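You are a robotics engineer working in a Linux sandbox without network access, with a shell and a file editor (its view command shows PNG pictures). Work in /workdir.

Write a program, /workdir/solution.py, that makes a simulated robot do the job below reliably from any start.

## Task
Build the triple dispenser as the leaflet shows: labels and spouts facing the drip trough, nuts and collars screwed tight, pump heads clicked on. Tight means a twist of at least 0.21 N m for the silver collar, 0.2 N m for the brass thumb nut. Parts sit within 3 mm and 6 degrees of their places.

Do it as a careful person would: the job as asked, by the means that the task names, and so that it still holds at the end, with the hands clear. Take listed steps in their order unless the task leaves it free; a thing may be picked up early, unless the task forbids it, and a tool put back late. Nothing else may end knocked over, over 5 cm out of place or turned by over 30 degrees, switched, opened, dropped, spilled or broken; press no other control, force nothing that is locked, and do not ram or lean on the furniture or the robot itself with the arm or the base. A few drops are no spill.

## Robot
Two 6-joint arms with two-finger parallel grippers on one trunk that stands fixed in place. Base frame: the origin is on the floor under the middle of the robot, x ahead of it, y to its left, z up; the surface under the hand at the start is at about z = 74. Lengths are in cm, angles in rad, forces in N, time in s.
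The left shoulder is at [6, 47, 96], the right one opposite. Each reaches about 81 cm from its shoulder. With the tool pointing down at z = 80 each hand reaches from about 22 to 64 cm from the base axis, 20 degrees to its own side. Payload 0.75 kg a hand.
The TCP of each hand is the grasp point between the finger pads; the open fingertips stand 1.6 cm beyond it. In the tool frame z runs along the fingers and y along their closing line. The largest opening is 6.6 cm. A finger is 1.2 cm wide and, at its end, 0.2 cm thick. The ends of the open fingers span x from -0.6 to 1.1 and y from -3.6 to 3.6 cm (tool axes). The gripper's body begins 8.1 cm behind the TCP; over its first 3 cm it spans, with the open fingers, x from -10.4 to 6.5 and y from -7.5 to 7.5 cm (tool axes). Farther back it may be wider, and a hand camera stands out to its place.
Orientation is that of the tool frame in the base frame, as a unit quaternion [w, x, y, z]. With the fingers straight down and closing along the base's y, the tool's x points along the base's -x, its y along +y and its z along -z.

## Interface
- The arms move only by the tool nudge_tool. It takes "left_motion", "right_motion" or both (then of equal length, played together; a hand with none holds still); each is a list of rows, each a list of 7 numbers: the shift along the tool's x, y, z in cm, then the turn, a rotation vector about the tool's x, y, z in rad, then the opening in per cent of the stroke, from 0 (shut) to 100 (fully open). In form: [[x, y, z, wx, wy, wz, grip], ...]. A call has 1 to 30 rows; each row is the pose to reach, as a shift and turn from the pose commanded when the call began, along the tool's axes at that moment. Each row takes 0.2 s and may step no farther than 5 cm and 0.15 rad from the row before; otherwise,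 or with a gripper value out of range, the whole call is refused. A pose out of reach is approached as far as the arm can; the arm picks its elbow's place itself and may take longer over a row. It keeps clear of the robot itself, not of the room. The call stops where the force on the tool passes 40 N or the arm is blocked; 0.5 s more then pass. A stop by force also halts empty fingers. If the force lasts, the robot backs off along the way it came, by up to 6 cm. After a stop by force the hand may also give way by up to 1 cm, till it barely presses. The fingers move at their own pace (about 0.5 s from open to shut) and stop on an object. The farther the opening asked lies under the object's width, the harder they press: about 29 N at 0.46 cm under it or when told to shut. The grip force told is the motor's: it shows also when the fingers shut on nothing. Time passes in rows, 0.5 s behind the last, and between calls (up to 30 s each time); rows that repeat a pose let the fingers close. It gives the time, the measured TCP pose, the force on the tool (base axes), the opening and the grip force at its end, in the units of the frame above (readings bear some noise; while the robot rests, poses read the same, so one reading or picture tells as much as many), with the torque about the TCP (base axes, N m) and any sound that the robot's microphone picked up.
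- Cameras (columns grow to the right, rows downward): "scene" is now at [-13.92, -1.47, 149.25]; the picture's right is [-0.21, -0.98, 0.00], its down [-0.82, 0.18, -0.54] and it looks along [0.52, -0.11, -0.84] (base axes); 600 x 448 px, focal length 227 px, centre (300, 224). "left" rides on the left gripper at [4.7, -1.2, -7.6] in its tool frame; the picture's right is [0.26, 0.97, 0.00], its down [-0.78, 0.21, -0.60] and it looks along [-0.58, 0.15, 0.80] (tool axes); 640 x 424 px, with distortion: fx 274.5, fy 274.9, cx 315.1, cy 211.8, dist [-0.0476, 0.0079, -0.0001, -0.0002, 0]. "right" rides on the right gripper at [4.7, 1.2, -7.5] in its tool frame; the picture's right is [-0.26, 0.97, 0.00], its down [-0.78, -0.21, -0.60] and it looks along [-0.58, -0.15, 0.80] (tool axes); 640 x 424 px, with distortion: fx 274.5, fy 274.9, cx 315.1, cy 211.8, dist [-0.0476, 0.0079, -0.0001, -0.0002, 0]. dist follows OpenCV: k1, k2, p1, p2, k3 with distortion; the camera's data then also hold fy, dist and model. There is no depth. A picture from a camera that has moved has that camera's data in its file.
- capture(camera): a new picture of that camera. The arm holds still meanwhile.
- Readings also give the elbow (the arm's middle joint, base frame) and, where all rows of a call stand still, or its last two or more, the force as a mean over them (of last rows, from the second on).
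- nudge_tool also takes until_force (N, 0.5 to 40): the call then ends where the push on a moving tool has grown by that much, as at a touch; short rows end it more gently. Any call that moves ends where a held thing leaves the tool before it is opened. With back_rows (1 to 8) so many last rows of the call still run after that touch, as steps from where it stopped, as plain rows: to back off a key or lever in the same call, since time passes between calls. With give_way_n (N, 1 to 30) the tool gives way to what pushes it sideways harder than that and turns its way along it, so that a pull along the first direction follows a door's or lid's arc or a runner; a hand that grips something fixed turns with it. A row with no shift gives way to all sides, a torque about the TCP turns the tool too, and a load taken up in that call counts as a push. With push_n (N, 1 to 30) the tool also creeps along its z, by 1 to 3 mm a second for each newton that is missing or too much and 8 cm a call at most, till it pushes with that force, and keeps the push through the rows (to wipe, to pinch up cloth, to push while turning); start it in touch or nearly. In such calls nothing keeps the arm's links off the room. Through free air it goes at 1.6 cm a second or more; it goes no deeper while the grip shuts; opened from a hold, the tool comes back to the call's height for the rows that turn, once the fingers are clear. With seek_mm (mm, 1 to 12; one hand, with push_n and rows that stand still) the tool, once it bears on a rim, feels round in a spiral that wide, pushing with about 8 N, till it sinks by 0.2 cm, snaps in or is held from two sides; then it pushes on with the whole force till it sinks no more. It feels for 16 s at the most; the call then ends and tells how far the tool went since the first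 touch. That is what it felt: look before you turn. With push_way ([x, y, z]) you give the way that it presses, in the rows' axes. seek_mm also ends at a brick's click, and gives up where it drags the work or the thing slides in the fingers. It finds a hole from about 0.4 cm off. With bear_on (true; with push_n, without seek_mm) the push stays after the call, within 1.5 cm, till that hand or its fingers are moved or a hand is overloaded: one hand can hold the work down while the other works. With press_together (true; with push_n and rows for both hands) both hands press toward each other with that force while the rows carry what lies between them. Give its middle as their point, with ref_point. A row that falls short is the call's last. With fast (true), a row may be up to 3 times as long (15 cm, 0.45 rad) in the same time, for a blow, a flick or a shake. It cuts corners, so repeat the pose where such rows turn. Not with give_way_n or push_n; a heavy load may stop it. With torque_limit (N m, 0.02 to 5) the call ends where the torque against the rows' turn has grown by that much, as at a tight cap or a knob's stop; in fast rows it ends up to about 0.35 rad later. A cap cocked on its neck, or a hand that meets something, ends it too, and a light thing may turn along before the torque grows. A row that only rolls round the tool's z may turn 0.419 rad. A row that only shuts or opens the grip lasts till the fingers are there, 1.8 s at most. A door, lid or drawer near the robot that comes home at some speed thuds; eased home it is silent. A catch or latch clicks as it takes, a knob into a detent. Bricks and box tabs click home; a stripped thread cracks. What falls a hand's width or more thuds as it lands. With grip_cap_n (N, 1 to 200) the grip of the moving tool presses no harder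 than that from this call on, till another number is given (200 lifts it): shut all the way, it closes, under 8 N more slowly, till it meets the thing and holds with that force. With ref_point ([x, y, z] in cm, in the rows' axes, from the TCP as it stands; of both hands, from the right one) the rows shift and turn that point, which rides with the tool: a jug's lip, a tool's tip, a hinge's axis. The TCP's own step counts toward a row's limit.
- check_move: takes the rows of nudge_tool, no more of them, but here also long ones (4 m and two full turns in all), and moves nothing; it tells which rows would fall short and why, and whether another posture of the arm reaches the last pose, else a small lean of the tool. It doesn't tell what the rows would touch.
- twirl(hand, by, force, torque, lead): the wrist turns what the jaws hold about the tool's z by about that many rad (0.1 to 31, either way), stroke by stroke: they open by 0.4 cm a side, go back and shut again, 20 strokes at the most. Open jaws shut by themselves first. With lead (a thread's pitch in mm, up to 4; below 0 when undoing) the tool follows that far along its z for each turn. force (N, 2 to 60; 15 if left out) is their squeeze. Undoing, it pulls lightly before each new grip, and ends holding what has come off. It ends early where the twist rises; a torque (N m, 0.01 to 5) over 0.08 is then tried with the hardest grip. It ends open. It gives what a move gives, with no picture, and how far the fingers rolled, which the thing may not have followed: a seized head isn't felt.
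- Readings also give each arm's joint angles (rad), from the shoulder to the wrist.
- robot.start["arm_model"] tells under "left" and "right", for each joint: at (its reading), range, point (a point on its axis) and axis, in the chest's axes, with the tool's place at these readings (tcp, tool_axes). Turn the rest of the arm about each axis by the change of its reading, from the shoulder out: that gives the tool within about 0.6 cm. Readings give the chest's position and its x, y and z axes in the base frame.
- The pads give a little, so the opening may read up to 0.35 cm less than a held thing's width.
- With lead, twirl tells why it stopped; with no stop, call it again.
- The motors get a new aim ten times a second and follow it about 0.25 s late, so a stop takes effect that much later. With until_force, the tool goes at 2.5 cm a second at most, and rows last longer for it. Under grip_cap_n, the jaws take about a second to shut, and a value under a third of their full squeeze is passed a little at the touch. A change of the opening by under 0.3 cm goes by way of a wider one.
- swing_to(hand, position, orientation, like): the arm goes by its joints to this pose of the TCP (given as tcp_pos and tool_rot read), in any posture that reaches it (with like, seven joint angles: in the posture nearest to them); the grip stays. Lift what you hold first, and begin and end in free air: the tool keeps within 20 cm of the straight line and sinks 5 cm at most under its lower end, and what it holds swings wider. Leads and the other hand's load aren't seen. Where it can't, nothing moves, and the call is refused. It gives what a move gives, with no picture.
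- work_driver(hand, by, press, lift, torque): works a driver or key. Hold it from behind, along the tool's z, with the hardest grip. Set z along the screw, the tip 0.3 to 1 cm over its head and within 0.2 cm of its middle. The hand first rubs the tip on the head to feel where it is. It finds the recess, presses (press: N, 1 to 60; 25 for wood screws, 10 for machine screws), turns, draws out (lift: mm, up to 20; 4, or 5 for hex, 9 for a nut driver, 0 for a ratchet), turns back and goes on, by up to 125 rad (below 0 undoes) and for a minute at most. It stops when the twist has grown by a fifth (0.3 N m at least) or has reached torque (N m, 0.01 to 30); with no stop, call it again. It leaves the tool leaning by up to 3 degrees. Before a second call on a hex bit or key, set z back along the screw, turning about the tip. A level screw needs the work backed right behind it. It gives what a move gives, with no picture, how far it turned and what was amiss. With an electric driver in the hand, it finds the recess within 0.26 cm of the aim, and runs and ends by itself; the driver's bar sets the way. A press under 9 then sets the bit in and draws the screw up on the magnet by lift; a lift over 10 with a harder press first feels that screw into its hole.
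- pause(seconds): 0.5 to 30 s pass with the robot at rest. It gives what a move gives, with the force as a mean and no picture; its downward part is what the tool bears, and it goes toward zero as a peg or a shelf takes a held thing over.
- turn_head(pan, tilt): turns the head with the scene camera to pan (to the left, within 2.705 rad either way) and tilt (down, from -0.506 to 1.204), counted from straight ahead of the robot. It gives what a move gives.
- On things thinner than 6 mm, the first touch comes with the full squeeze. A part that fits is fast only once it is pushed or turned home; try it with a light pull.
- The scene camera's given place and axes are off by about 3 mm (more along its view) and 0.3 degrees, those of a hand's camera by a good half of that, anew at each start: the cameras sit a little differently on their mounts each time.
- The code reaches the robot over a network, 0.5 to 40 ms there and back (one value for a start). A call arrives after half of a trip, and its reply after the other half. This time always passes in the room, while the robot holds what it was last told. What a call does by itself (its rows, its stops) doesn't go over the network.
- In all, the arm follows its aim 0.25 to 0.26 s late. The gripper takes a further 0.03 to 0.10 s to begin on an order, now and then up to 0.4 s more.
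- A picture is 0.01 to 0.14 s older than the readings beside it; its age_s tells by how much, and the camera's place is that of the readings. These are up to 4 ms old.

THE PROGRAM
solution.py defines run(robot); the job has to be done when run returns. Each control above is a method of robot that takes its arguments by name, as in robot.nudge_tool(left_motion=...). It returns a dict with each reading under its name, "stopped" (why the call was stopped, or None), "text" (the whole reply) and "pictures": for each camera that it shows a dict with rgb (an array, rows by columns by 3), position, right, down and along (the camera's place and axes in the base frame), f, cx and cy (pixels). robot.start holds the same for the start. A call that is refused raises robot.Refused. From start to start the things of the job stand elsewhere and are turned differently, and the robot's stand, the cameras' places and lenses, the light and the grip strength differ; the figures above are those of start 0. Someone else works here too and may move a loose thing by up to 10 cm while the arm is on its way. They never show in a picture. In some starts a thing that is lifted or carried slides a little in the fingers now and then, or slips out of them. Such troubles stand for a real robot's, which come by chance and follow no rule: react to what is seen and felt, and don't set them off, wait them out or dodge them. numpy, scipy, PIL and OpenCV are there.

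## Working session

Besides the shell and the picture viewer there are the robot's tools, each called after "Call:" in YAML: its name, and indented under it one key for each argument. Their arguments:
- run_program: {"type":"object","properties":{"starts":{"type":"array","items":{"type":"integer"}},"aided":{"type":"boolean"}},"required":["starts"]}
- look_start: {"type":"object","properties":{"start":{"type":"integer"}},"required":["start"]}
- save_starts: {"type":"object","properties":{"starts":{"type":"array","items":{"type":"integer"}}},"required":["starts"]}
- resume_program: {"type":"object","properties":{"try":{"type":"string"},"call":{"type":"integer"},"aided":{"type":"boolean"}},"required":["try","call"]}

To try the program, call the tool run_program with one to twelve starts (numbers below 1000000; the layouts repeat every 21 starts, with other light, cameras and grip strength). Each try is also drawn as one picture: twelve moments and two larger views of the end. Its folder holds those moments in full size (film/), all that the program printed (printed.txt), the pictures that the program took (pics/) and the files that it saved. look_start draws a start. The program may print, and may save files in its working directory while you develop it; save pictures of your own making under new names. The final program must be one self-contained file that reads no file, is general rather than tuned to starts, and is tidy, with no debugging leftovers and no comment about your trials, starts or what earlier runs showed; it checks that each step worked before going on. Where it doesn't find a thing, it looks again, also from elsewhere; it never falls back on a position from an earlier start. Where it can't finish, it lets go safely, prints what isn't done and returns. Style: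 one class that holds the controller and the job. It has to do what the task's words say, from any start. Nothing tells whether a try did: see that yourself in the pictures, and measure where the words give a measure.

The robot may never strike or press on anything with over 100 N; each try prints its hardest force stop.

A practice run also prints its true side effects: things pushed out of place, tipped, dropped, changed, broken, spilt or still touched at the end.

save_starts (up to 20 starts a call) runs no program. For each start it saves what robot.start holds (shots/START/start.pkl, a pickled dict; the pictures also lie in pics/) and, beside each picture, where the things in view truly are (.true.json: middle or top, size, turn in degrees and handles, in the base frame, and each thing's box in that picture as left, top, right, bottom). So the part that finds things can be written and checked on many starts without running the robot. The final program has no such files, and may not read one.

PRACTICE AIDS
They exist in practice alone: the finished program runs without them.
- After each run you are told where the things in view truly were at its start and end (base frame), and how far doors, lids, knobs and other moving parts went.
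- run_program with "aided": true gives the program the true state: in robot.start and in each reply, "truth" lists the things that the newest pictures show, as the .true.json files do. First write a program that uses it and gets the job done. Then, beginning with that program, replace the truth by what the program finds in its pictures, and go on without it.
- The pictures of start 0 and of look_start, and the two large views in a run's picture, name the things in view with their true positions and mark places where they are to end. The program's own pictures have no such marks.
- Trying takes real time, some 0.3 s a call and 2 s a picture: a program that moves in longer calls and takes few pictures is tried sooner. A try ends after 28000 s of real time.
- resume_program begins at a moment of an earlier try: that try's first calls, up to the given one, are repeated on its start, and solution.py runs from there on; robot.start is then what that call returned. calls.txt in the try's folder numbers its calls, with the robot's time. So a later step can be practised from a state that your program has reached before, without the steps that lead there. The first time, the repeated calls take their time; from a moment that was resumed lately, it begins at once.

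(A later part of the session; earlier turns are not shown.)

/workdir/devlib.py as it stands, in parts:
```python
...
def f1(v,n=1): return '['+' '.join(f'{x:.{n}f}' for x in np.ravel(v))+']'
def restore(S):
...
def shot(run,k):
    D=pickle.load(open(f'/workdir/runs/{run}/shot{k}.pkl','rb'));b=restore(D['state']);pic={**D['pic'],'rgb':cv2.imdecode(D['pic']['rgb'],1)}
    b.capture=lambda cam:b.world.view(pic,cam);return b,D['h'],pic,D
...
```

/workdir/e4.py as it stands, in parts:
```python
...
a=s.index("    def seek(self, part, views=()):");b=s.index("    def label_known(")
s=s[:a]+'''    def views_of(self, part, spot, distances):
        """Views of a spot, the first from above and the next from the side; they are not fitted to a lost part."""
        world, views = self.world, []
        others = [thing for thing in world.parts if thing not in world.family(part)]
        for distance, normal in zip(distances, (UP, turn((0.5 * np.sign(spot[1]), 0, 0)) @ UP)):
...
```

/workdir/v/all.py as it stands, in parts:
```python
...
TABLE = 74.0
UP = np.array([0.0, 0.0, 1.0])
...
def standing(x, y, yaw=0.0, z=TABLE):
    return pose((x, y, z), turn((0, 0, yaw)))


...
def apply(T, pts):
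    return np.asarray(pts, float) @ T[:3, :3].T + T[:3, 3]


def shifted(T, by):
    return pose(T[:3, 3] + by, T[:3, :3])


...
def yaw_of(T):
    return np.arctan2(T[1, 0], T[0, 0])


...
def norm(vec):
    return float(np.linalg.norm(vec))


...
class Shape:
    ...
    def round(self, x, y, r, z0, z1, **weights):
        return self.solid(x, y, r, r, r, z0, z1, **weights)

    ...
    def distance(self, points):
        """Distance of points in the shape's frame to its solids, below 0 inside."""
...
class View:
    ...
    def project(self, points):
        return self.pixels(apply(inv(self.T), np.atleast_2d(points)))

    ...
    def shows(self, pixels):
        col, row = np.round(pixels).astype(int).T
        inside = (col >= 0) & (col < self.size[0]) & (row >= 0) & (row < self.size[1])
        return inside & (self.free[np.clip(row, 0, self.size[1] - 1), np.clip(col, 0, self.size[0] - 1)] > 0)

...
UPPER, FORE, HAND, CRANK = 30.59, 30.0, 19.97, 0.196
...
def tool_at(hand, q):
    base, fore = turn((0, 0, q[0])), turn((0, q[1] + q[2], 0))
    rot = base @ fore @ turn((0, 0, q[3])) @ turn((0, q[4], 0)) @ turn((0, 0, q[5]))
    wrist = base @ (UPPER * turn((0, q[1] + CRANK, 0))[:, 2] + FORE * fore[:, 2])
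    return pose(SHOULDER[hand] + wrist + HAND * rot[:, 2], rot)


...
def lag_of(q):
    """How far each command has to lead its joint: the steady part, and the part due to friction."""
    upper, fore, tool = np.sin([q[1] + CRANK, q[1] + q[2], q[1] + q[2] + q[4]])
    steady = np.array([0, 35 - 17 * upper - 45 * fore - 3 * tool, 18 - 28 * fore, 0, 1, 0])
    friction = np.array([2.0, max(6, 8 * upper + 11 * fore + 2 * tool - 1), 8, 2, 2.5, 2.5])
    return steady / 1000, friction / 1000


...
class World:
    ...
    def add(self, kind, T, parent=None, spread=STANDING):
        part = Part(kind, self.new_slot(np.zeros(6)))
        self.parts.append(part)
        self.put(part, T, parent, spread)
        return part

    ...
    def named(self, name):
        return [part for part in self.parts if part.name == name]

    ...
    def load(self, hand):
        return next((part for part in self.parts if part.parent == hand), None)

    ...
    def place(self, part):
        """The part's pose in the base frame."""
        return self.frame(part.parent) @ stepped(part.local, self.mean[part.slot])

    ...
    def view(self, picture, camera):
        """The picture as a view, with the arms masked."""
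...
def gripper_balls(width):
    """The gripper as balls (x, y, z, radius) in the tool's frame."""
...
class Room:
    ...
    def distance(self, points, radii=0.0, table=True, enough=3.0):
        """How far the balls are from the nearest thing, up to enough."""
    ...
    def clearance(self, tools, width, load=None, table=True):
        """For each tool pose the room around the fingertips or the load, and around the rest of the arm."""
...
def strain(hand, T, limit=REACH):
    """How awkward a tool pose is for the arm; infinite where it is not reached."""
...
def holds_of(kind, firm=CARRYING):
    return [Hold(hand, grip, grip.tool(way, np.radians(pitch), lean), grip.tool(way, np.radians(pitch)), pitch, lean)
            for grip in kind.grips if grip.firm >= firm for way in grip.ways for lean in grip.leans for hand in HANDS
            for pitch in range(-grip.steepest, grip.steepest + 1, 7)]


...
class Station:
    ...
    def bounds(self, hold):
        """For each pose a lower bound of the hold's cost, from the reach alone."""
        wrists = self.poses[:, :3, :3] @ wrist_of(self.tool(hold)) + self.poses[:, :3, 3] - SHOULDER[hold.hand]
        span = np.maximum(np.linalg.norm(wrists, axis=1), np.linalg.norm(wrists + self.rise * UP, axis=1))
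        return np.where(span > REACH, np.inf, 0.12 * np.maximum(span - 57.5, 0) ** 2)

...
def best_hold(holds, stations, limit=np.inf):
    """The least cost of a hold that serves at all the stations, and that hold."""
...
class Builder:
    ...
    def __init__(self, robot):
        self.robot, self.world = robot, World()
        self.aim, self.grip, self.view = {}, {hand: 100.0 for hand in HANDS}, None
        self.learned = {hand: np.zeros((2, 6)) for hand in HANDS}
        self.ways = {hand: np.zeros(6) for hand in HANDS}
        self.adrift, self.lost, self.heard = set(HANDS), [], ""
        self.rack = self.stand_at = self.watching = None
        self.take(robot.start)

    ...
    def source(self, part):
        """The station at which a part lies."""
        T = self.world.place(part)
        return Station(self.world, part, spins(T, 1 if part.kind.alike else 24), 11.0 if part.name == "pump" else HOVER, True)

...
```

View /workdir/v/a.png

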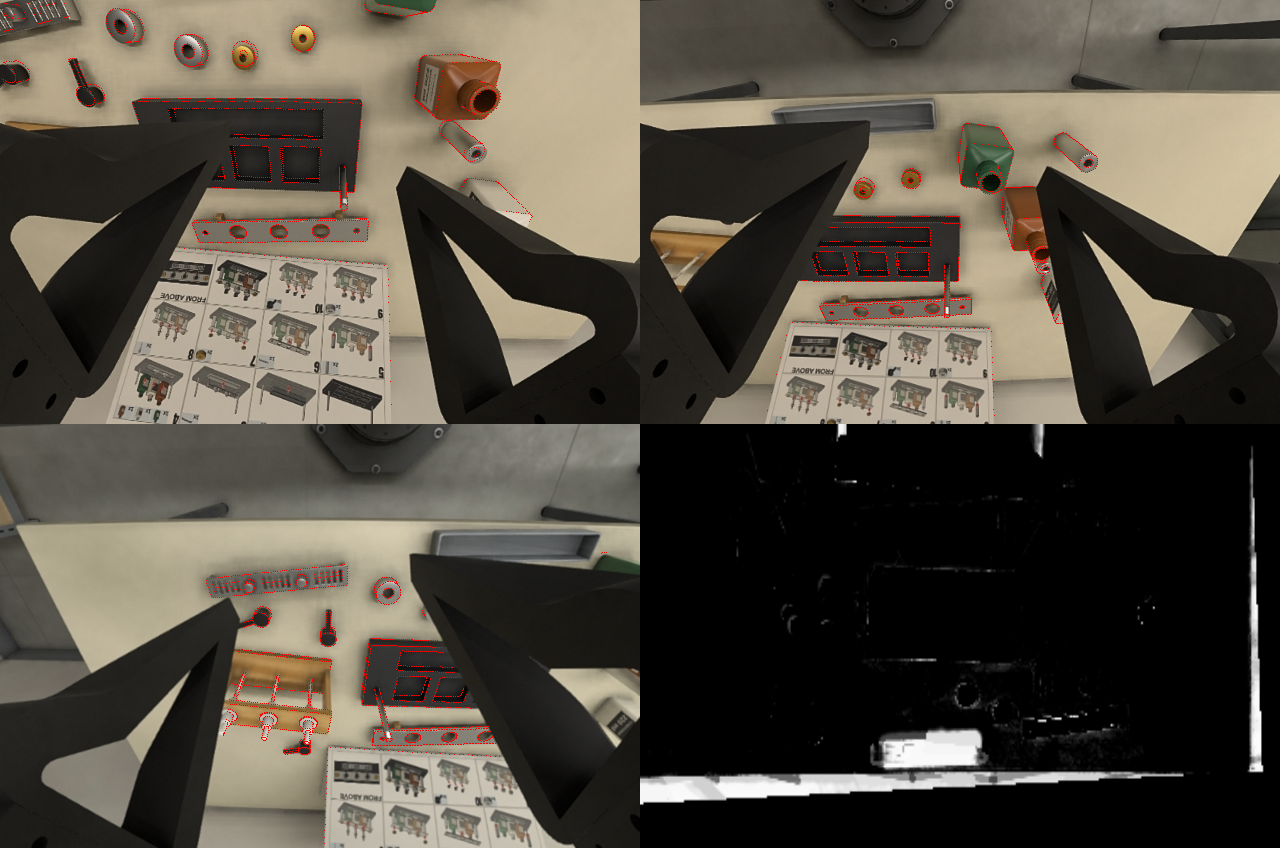

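```bash
cd /workdir && cat > t49.py <<'E'
from devlib import *
rows=[];runs={}
for f in sorted(glob.glob('runs/*/shot13.pkl')):
    r=f.split('/')[1];runs[int(r.split('start')[1])%21]=r
print(sorted(runs))
for n in sorted(runs):
    run=runs[n]
    items=pickle.load(open(f'runs/{run}/world.pkl','rb'))
    views=[]
    for k in range(2,14):
        D=pickle.load(open(f'runs/{run}/shot{k}.pkl','rb'));b2,h,pic,D=shot(run,k);views.append(b2.world.view(pic,h))
    col=[]
    for name,T,_ in [i for i in items if i[0]=='nut']+[i for i in items if i[0]=='collar']:
        c=apply(T,(0,0,.7));o=[]
        for v in views:
            px=v.project(c);d=c-v.T[:3,3]
            if v.shows(px+[[-9,-9],[9,9],[9,-9],[-9,9]]).all(): o.append((norm(d)*(1+abs(-d[2]/norm(d)-.9)),v,px[0]))
        if not o: col.append(np.zeros((80,80,3),np.uint8));continue
        _,v,px=min(o,key=lambda a:a[0]);col.append(cv2.resize(cv2.getRectSubPix(v.rgb[...,::-1].copy(),(40,40),tuple(px)),(80,80),interpolation=cv2.INTER_CUBIC))
    col=(col+[col[0]*0]*5)[:5];cv2.putText(col[0],str(n),(1,12),0,.45,(0,0,255),1)
    rows.append(np.vstack(col))
cv2.imwrite('v/a.png',np.hstack(rows))
E
python3 t49.py
```

```text
[0, 1, 2, 3, 4, 5, 6, 7, 8, 9, 10, 11, 12, 16, 17, 18, 19]Traceback (most recent call last):
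  File "/workdir/t49.py", line 8, in <module>
    items=pickle.load(open(f'runs/{run}/world.pkl','rb'))
                      ~~~~^^^^^^^^^^^^^^^^^^^^^^^^^^^^^^
FileNotFoundError: [Errno 2] No such file or directory: 'runs/018_start22/world.pkl'
```

View /workdir/v/a.png

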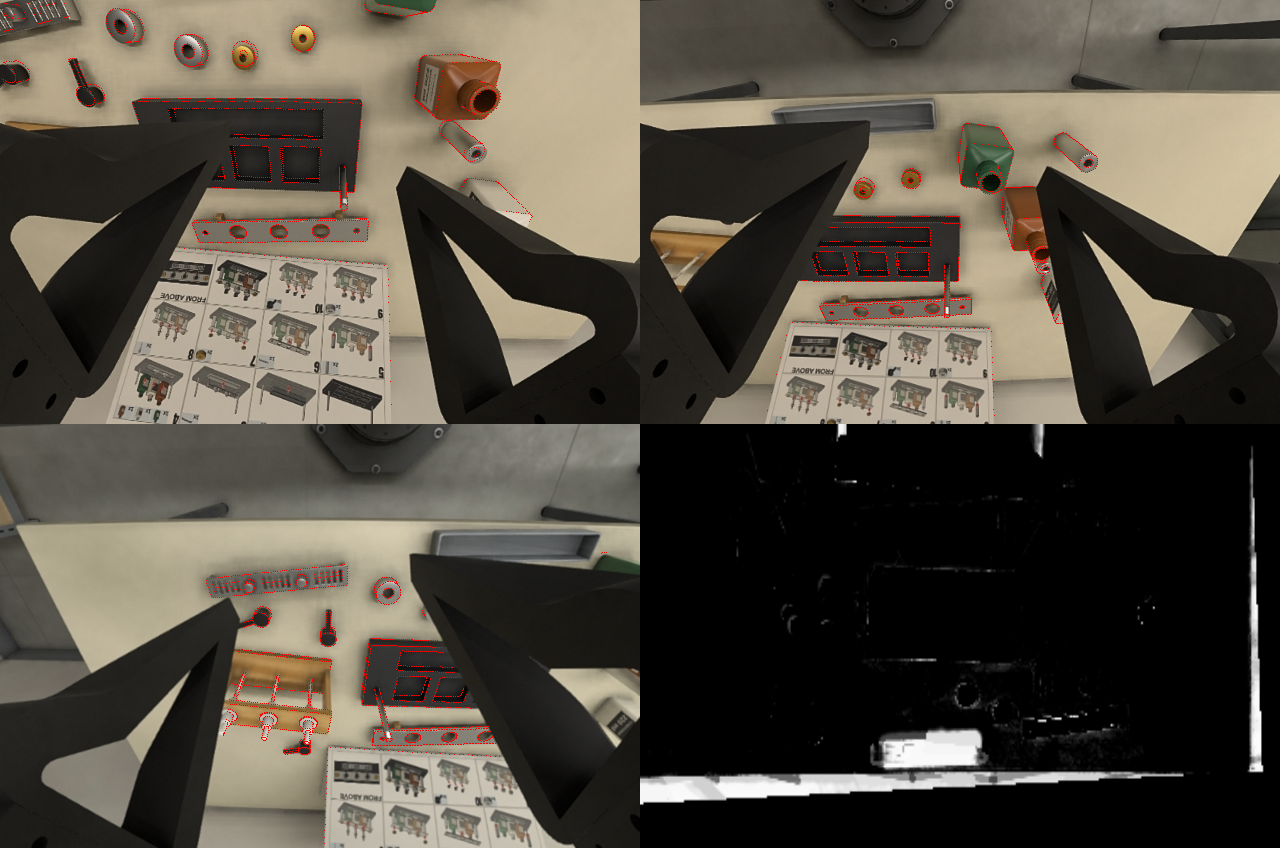

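```bash
cd /workdir && python3 - <<'E'
s=open('t49.py').read()
s=s.replace("""    items=pickle.load(open(f'runs/{run}/world.pkl','rb'))
""","""    st=sorted(glob.glob(f'runs/{run}/state*.pkl'),key=lambda f:int(f.split('state')[1][:-4]))[0];W=restore(pickle.load(open(st,'rb'))).world;items=[(p.name,W.place(p),0) for p in W.parts]
""")
open('t49.py','w').write(s)
E
rm v/a.png; python3 t49.py
```

```text
[0, 1, 2, 3, 4, 5, 6, 7, 8, 9, 10, 11, 12, 16, 17, 18, 19]Traceback (most recent call last):
  File "/workdir/t49.py", line 8, in <module>
    st=sorted(glob.glob(f'runs/{run}/state*.pkl'),key=lambda f:int(f.split('state')[1][:-4]))[0];W=restore(pickle.load(open(st,'rb'))).world;items=[(p.name,W.place(p),0) for p in W.parts]
                                                                                                   ~~~~~~~^^^^^^^^^^^^^^^^^^^^^^^^^^^^
  File "/workdir/devlib.py", line 14, in restore
    b.aim,b.grip,b.learned=dict(S['aim']),dict(S['grip']),S['learned'];b.lost=[W.parts[i] for i in S['lost']];b.rack=W.parts[0] if W.parts else None
                                                                                                   ~^^^^^^^^
KeyError: 'lost'
```

```bash
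cd /workdir && sed -i "s/for i in S\['lost'\]/for i in S.get('lost',[])/" devlib.py; python3 t49.py
```

```text
[0, 1, 2, 3, 4, 5, 6, 7, 8, 9, 10, 11, 12, 16, 17, 18, 19]
```

View /workdir/v/a.png

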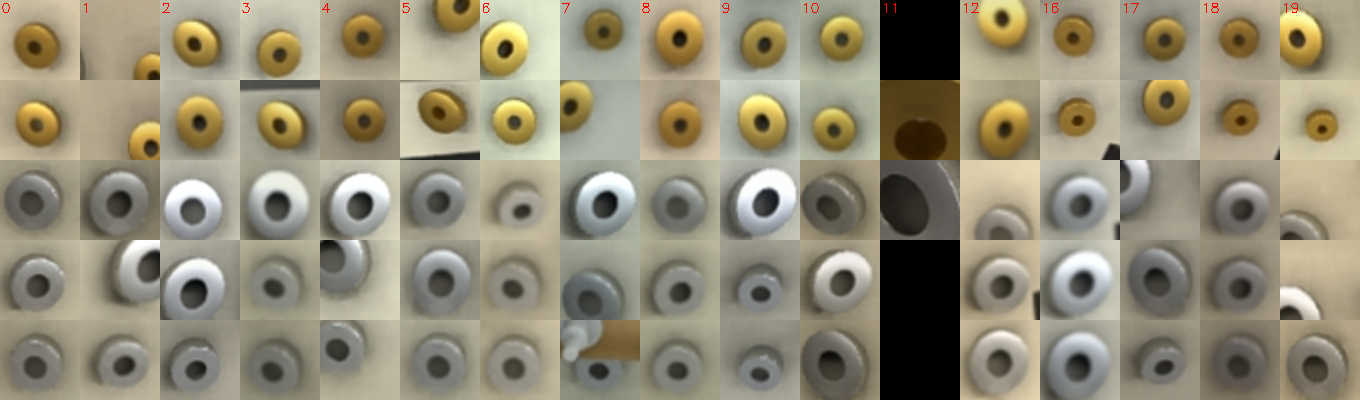

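```bash
cd /workdir && python3 - <<'E'
import glob,json,pickle,cv2,numpy as np
seen={}
for f in glob.glob('shots/*/pics/*.true.json'):
    d=json.load(open(f));d=d if isinstance(d,list) else d.get('things',d)
    for t in d:
        if t.get('tilt',0)>3 or 'nut' in t['name']: seen.setdefault((int(f.split('/')[1])%21,t['name'][-6:]),set()).add((tuple(np.round(t['centre'][:2]).astype(int).tolist()),t.get('tilt')))
print(sorted(seen.items()))
from devlib import *
ims=[]
for run,ks in (('018_start22',(2,3,4,9,10)),('010_start1',(2,3,4,9,10)),('017_start16',(2,3,4,9,10))):
    row=[]
    for k in ks:
        b,h,pic,D=shot(run,k);v=b.world.view(pic,h);px=v.project([40.5,8.5,75] if '16' not in run else [59,15,75])[0]
        row.append(cv2.resize(cv2.getRectSubPix(v.rgb[...,::-1].copy(),(120,80),tuple(px)),(300,200),interpolation=cv2.INTER_CUBIC))
    ims.append(np.hstack(row))
cv2.imwrite('v/a.png',np.vstack(ims))
E
```

```text
[]Traceback (most recent call last):
  File "<stdin>", line 13, in <module>
  File "/workdir/devlib.py", line 18, in shot
    D=pickle.load(open(f'/workdir/runs/{run}/shot{k}.pkl','rb'));b=restore(D['state']);pic={**D['pic'],'rgb':cv2.imdecode(D['pic']['rgb'],1)}
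                  ~~~~^^^^^^^^^^^^^^^^^^^^^^^^^^^^^^^^^^^^^^^^^
FileNotFoundError: [Errno 2] No such file or directory: '/workdir/runs/010_start1/shot2.pkl'
```

View /workdir/v/a.png

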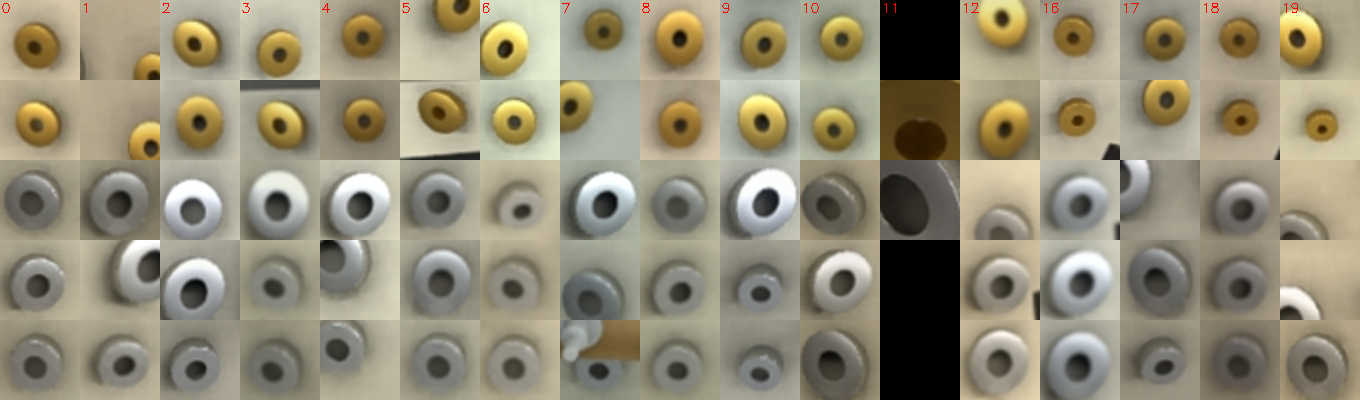

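```bash
cd /workdir && rm -f v/a.png; python3 - <<'E'
from devlib import *
ims=[]
for run,ks in (('018_start22',(2,3,4,9,10)),('018_start22',(14,15,19,20,21))):
    row=[]
    for k in ks:
        b,h,pic,D=shot(run,k);v=b.world.view(pic,h);px=v.project([40.5,8.5,75])[0]
        row.append(cv2.resize(cv2.getRectSubPix(v.rgb[...,::-1].copy(),(120,80),tuple(px)),(300,200),interpolation=cv2.INTER_CUBIC))
    ims.append(np.hstack(row))
cv2.imwrite('v/a.png',np.vstack(ims))
E
```

```text
(no output)
```

View /workdir/v/a.png

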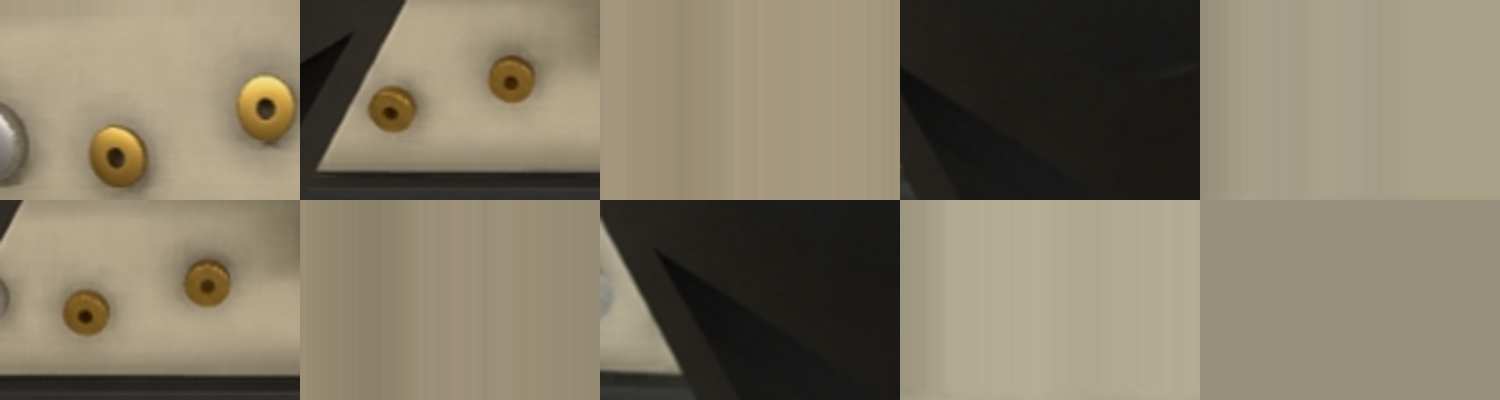

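```bash
cd /workdir && grep -n "NOT SEEN\|found" runs/018_start2[48]/log.txt | cut -c1-140; python3 - <<'E'
from devlib import *
st=sorted(glob.glob(f'runs/018_start28/state*.pkl'),key=lambda f:int(f.split('state')[1][:-4]))[-2];b=restore(pickle.load(open(st,'rb')));W=b.world
print([(p.name,f1(W.place(p)[:2,3]),round(np.degrees(yaw_of(W.place(p))))) for p in W.parts if p.parent is None])
E
grep "grasp\|down\|drag" runs/018_start28/log.txt | grep "head\|stand\|collar\|drag" | cut -c1-80
```

```text
runs/018_start24/log.txt:31:  147 c86    #24 r NOT SEEN trough [0.04 8.77 0.00]-0 rack [-0.02 0.06 0.00]0
runs/018_start24/log.txt:34:  159 c92   found [43.2 -62.5 74.0] [-0.21 0.03 -0.00]0
runs/018_start28/log.txt:61:  258 c142    #34 l NOT SEEN trough [-0.08 -0.09 -0.06]-1 rack [0.11 0.00 0.03]-0 [-0.43 -0.11 1.96][-0.6 0.6 -0
runs/018_start28/log.txt:64:  277 c148   found [33.1 -7.0 74.0] [-0.01 0.19 0.03]-1
runs/018_start28/log.txt:276:  982 c575    #131 l NOT SEEN nut - rack [-0.08 0.07 0.02]-0
runs/018_start28/log.txt:279:  992 c581   found [38.9 50.6 74.0] -
[('rack', '[32.9 -7.2]', -93), ('leaflet', '[68.7 18.2]', -85), ('stand', '[53.2 -25.3]', 87), ('rest', '[60.7 9.2]', 95), ('head', '[69.4 -12.0]', -110)]
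  135 c82 grasp head right 0 0 0.0 [41.0 -14.6 74.0]
  165 c99 down head [50.0 -50.6 74.0]
  165 c99 == drag to [32.8 -6.9]
  208 c116 dragged [35.3 -4.8] -89
  208 c116 == drag to [32.8 -6.9]
  234 c129 dragged [33.1 -7.2] -90
 1362 c840 grasp collar right 0 0 0.0 [36.7 -33.2 74.0]
 1499 c921 grasp collar right 7 0 0.3 [40.1 -26.2 74.0]
 1656 c1012 == drag to [53.3 -25.1]
 1656 c1012 grasp stand right 0 0 0.0 [56.8 -25.1 74.1]
 1682 c1026 dragged [53.2 -25.3] 87
 1682 c1026 grasp collar right 14 0 0.7 [65.0 -25.4 74.0]
 1704 c1041 down collar [62.6 -35.3 74.0]
 1704 c1041 grasp collar right 0 0 0.0 [62.6 -35.3 74.0]
 1853 c1137 grasp head right 0 0 0.0 [50.0 -50.4 74.0]
 1933 c1186 grasp head right 0 0 0.0 [34.2 -39.2 73.9]
```

```bash
cd /workdir && cat > t50.py <<'E'
from devlib import *
st=sorted(glob.glob(f'runs/018_start28/state*.pkl'),key=lambda f:int(f.split('state')[1][:-4]))[-2];b=restore(pickle.load(open(st,'rb')));W=b.world
part=[p for p in W.named('head') if p.parent is None][0];src=b.source(part);T=W.place(part)
for h in holds_of(part.kind):
    if src.bounds(h).min()<np.inf:
        tools=[shifted(T@h.tool,UP*u) for u in np.linspace(0,3.5,3)];s=max(strain(h.hand,t) for t in tools)
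        balls=gripper_balls(h.grip.opening);low=apply(tools[0],balls[:,:3])[:,2]-balls[:,3]-TABLE;ib=balls[:,2]<-1
        own=part.shape.distance(apply(h.tool,balls[ib,:3]))-balls[ib,3]
        c=[r.min() for r in src.rooms[h.hand].clearance(tools,h.grip.opening,table=False)]
        print(h.hand,part.kind.grips.index(h.grip),h.pitch,f'{s:.1f} low {low[ib].min():.2f} own {own.min():.2f}',f1(c,2),f1(tools[0][:3,2],2),'x',f1(tools[0][:3,0],1))
print(b.stand_at if hasattr(b,'stand_at') else '')
E
python3 t50.py
```

```text
right 0 56 inf low -2.08 own 1.51 [3.00 1.65] [0.83 -0.07 -0.56] x [0.6 -0.0 0.8]
right 0 42 inf low 1.59 own 0.89 [3.00 -0.48] [0.66 0.11 -0.74] x [0.7 0.1 0.7]
right 0 49 inf low -0.18 own 0.59 [3.00 -0.79] [0.75 0.13 -0.65] x [0.6 0.1 0.8]
right 0 56 0.7 low -2.07 own 0.40 [3.00 -1.65] [0.82 0.14 -0.56] x [0.5 0.1 0.8]
right 0 56 inf low 0.66 own 1.49 [3.00 1.70] [0.83 -0.07 -0.56] x [-0.6 0.0 -0.8]
right 0 56 inf low 0.66 own 0.70 [3.00 -1.53] [0.82 0.14 -0.56] x [-0.5 -0.1 -0.8]
right 0 49 inf low 1.59 own 0.98 [3.00 -0.43] [0.75 0.13 -0.65] x [-0.6 -0.1 -0.8]
right 0 42 inf low 1.86 own 1.13 [3.00 1.28] [0.66 0.11 -0.74] x [-0.7 -0.1 -0.7]
right 1 42 inf low 1.59 own 0.04 [3.00 -1.91] [0.61 0.28 -0.74] x [0.7 0.3 0.7]
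right 1 49 1.3 low -0.17 own -0.17 [3.00 -1.94] [0.69 0.32 -0.65] x [0.6 0.3 0.8]
right 1 56 inf low -2.06 own -0.28 [3.00 -3.63] [0.75 0.35 -0.56] x [0.5 0.2 0.8]
right 1 56 inf low 0.66 own -0.02 [3.00 -3.17] [0.75 0.35 -0.56] x [-0.5 -0.2 -0.8]
right 1 49 0.7 low 1.59 own 0.14 [3.00 -1.13] [0.69 0.32 -0.65] x [-0.6 -0.3 -0.8]
right 1 42 inf low 1.86 own 0.38 [3.00 0.91] [0.61 0.28 -0.74] x [-0.7 -0.3 -0.7]
right 2 56 inf low -1.83 own 1.39 [3.00 0.15] [0.29 0.78 -0.56] x [0.2 0.5 0.8]
```

```bash
cd /workdir && cat >> t50.py <<'E'
stand=W.named('stand')[0];home=standing(56.8,-25.1,yaw_of(W.place(stand)))
for r in (3.6,8,12):
    o=[]
    for a in np.radians(np.arange(0,360,30)):
        stand.local=shifted(home,(r*np.cos(a),r*np.sin(a),0));o.append(best_hold(holds_of(part.kind),[b.source(part)])[0])
    print(r,f1(o))
E
python3 t50.py | tail -3; python3 dry.py 7
```

```text
3.6 [inf inf inf inf inf inf inf inf inf inf inf inf]
8 [inf inf inf inf inf 7.3 7.3 7.3 7.3 7.3 7.3 inf]
12 [inf inf inf inf 7.3 7.3 7.3 7.3 7.3 7.3 7.3 inf]
7 grid:r0>[28,-38] trou:r0>[42,-43] head:r0>[55,-43] rack:l7 trou:r0 P grid:r0 body:l35 P cond:l21 sham:l7 P slee:l28>[45,-5] slee:r0 P slee:l0 bar:l28 nut:l21>[47,-3] nut:r7 P nut:l0 pump:r0 pump:r7 pump:r14 coll:r0 coll:r7 P stan:r0 coll:r14>[62,-38] coll:r0 P head:r0 head:r0 P stan:r0 head:r56 P>[62,-46] head:r0 | 1093s looks 245 cpu 55
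```

```bash
cd /workdir && cat > t51.py <<'E'
from devlib import *
R=[]
for f in sorted(glob.glob('runs/018_*/plays.pkl')):
    P=pickle.load(open(f,'rb'))
    for i,p in enumerate(P):
        if p['stop'] or p['adrift'] or 'set_grip' in p['fn'] or 'relax' in p['fn'] or 'wiggle' in p['fn'] or 'drag' in p['fn'] or 'stroke' in p['fn'] or any(a is None for a in p['aims']) or p['a0'] is None: continue
        if np.abs(p['f']).max()>4.4: continue
        A=np.array([p['a0']]+p['aims']);d=A[-1]-A[max(-len(A),-4)];dq=p['q']-p['q0']
        way=np.where((np.abs(dq)>0.012)&(np.abs(d)>0.004)&(np.sign(d)==np.sign(A[-1]-A[-2])),np.sign(d),0)
        R.append((f[14:16],p['h'],p['load'],p['q'],A[-1]-p['q'],way,'sink' in p['fn']))
pickle.dump(R,open('v/lag.pkl','wb'))
Q=np.array([r[3] for r in R]);L=np.array([r[4] for r in R])*1000;Wy=np.array([r[5] for r in R]);S=np.array([lag_of(q) for q in Q])*1000
res=L-S[:,0]-Wy*S[:,1];load=np.array([r[2] or '' for r in R]);print(len(R))
for j in (1,2,4):
    print('joint',j)
    for lo,hi in ((0,1),(1,1.4),(1.4,1.8),(1.8,2.2),(2.2,2.5),(2.5,3.1)):
        m=(Q[:,2]>lo)&(Q[:,2]<=hi)&(load=='')
        print(f'  q2 {lo}-{hi}',*[f'way{w:+d} n{(m&(Wy[:,j]==w)).sum()} {res[m&(Wy[:,j]==w),j].mean():5.1f}±{res[m&(Wy[:,j]==w),j].std():.1f}' for w in (1,-1)])
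for l in sorted(set(load)): m=(load==l);print(l,[f'{res[m&(Wy[:,j]!=0),j].mean():.1f}' for j in (1,2,4)],end='; ')
E
python3 t51.py
```

```text
3632
joint 1
  q2 0-1 way+1 n83  -1.4±9.7 way-1 n47   1.6±5.4
  q2 1-1.4 way+1 n89  -1.3±3.8 way-1 n81  -0.9±4.1
  q2 1.4-1.8 way+1 n106  -4.2±4.2 way-1 n97  -2.0±4.7
  q2 1.8-2.2 way+1 n182  -6.4±5.5 way-1 n94  -2.5±5.7
  q2 2.2-2.5 way+1 n69 -10.5±5.3 way-1 n13  -4.2±5.5
  q2 2.5-3.1 way+1 n14 -14.6±4.1 way-1 n2 -22.4±0.8
joint 2
  q2 0-1 way+1 n68  -0.4±9.9 way-1 n56   4.3±21.0
  q2 1-1.4 way+1 n52  -1.7±5.8 way-1 n94   3.3±6.3
  q2 1.4-1.8 way+1 n100  -2.2±5.5 way-1 n79   1.1±4.8
  q2 1.8-2.2 way+1 n104  -3.6±5.5 way-1 n162   0.3±4.8
  q2 2.2-2.5 way+1 n51  -7.2±5.3 way-1 n26  -3.1±4.4
  q2 2.5-3.1 way+1 n15  -8.3±2.5 way-1 n0   nan±nan
joint 4
  q2 0-1 way+1 n60  -2.3±11.1 way-1 n96  -1.4±6.7
  q2 1-1.4 way+1 n92  -2.0±4.9 way-1 n67  -0.6±5.0
  q2 1.4-1.8 way+1 n88  -1.1±3.8 way-1 n98  -0.7±4.7
  q2 1.8-2.2 way+1 n156   0.4±3.9 way-1 n136  -1.7±4.8
  q2 2.2-2.5 way+1 n27   0.3±5.5 way-1 n61  -2.8±4.1
  q2 2.5-3.1 way+1 n12   0.7±4.6 way-1 n3  -2.8±5.6
 ['-3.8', '-0.7', '-1.1']; bar ['-5.2', '-4.5', '-0.7']; body wash ['-3.0', '-1.0', '-3.3']; collar ['-5.5', '-0.0', '-1.6']; conditioner ['-4.0', '-1.7', '-0.2']; grid ['-8.4', '-4.3', '-2.3']; head ['-3.5', '-2.0', '-0.9']; nut ['-7.6', '-3.7', '-1.3']; pump ['-2.4', '1.1', '-1.4']; shampoo ['-4.1', '0.4', '-1.9']; sleeve ['-4.4', '-2.4', '-1.1']; trough ['-5.3', '-1.3', '-2.2']; /workdir/t51.py:18: RuntimeWarning: Mean of empty slice.
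  print(f'  q2 {lo}-{hi}',*[f'way{w:+d} n{(m&(Wy[:,j]==w)).sum()} {res[m&(Wy[:,j]==w),j].mean():5.1f}±{res[m&(Wy[:,j]==w),j].std():.1f}' for w in (1,-1)])
numpy/_core/_methods.py:144: RuntimeWarning: invalid value encountered in scalar divide
  ret = ret.dtype.type(ret / rcount)
numpy/_core/_methods.py:222: RuntimeWarning: Degrees of freedom <= 0 for slice
  ret = _var(a, axis=axis, dtype=dtype, out=out, ddof=ddof,
numpy/_core/_methods.py:180: RuntimeWarning: invalid value encountered in divide
  arrmean = um.true_divide(arrmean, div, out=arrmean,
numpy/_core/_methods.py:214: RuntimeWarning: invalid value encountered in scalar divide
  ret = ret.dtype.type(ret / rcount)
```

```bash
cd /workdir && cat > t52.py <<'E'
from devlib import *
R=pickle.load(open('v/lag.pkl','rb'))
Q=np.array([r[3] for r in R]);L=np.array([r[4] for r in R])*1000;Wy=np.array([r[5] for r in R]);grp=np.array([r[0]+r[1] for r in R]);snk=np.array([r[6] for r in R])
tz=np.array([tool_at('right',q)[:3,2] for q in Q]);rad=np.c_[np.cos(Q[:,0]),np.sin(Q[:,0])]
F={'1':np.ones(len(Q)),'up':np.sin(Q[:,1]+CRANK),'fo':np.sin(Q[:,1]+Q[:,2]),'to':(tz[:,:2]*rad).sum(1),'q0':Q[:,0],'q1':Q[:,1],'q2':Q[:,2],'q3':Q[:,3],'q4':Q[:,4],'q5':Q[:,5],'cu':np.cos(Q[:,1]+CRANK),'cf':np.cos(Q[:,1]+Q[:,2]),'snk':snk*1.}
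def fit(j,a,b,per=False):
    m=Wy[:,j]!=0;X=np.c_[np.array([F[k] for k in a]).T,np.array([F[k]*Wy[:,j] for k in b]).T]
    if per: G=(grp[:,None]==np.unique(grp))*1.;X=np.c_[X,G,G*Wy[:,j:j+1]]
    X=X[m];y=L[m,j];w=np.ones(len(y));reg=np.r_[np.zeros(len(a)+len(b)),np.ones(X.shape[1]-len(a)-len(b))]
    for _ in range(20):
        c=np.linalg.solve(X.T@(X*w[:,None])+np.diag(reg+1e-6),X.T@(w*y));r=y-X@c;w=1/(1+(r/5)**2)
    print(j,per,f'mad {1.48*np.median(np.abs(r)):.1f} p90 {np.percentile(np.abs(r),90):.1f}',*[f'{k}:{v:.1f}' for k,v in zip(a+['w*'+k for k in b],c)])
for j in (1,2):
    fit(j,['1','up','fo','to'],['1','up','fo','to'],True)
    fit(j,['1','up','fo','to','q2'],['1','up','fo','to'],True)
    fit(j,['1','up','fo','to','q2'],['1','up','fo','to'])
    fit(j,['1','up','fo','to','q1','q2','cu','cf'],['1','up','fo','to','snk'],True)
for j in (0,3,4,5): fit(j,['1','to',f'q{j}'],['1'],True)
E
python3 t52.py
```

```text
1 True mad 3.2 p90 6.3 1:-1.1 up:-15.8 fo:-9.6 to:-2.1 w*1:6.8 w*up:9.1 w*fo:2.2 w*to:0.7
1 True mad 3.2 p90 6.2 1:6.7 up:-17.8 fo:-13.9 to:-2.0 q2:-1.9 w*1:6.6 w*up:9.2 w*fo:2.3 w*to:0.8
1 False mad 3.4 p90 6.8 1:6.8 up:-17.7 fo:-14.1 to:-2.1 q2:-1.9 w*1:6.6 w*up:9.4 w*fo:2.0 w*to:0.7
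1 True mad 3.2 p90 6.2 1:83.4 up:-32.8 fo:-33.3 to:-2.1 q1:-23.2 q2:-41.5 cu:8.8 cf:-35.4 w*1:6.8 w*up:9.2 w*fo:2.1 w*to:0.7 w*snk:-0.1
2 True mad 4.7 p90 9.5 1:-2.1 up:0.5 fo:-6.4 to:-3.3 w*1:4.9 w*up:-2.4 w*fo:2.6 w*to:2.4
2 True mad 4.7 p90 9.5 1:5.4 up:-1.4 fo:-10.6 to:-3.2 q2:-1.8 w*1:4.6 w*up:-2.5 w*fo:3.0 w*to:2.4
2 False mad 4.9 p90 9.6 1:0.7 up:-0.3 fo:-7.9 to:-3.8 q2:-0.6 w*1:4.0 w*up:-2.6 w*fo:3.4 w*to:2.5
2 True mad 4.7 p90 9.6 1:18.1 up:-16.0 fo:-11.5 to:-3.5 q1:5.8 q2:-10.1 cu:4.0 cf:-9.5 w*1:4.8 w*up:-2.4 w*fo:2.7 w*to:2.3 w*snk:-0.2
0 True mad 3.2 p90 6.2 1:0.0 to:-0.2 q0:-0.5 w*1:2.9
3 True mad 4.1 p90 11.2 1:0.2 to:0.3 q3:4.1 w*1:2.0
4 True mad 4.5 p90 8.0 1:-1.4 to:-0.3 q4:1.2 w*1:2.7
5 True mad 5.0 p90 11.0 1:-0.4 to:-1.4 q5:0.3 w*1:2.4
```

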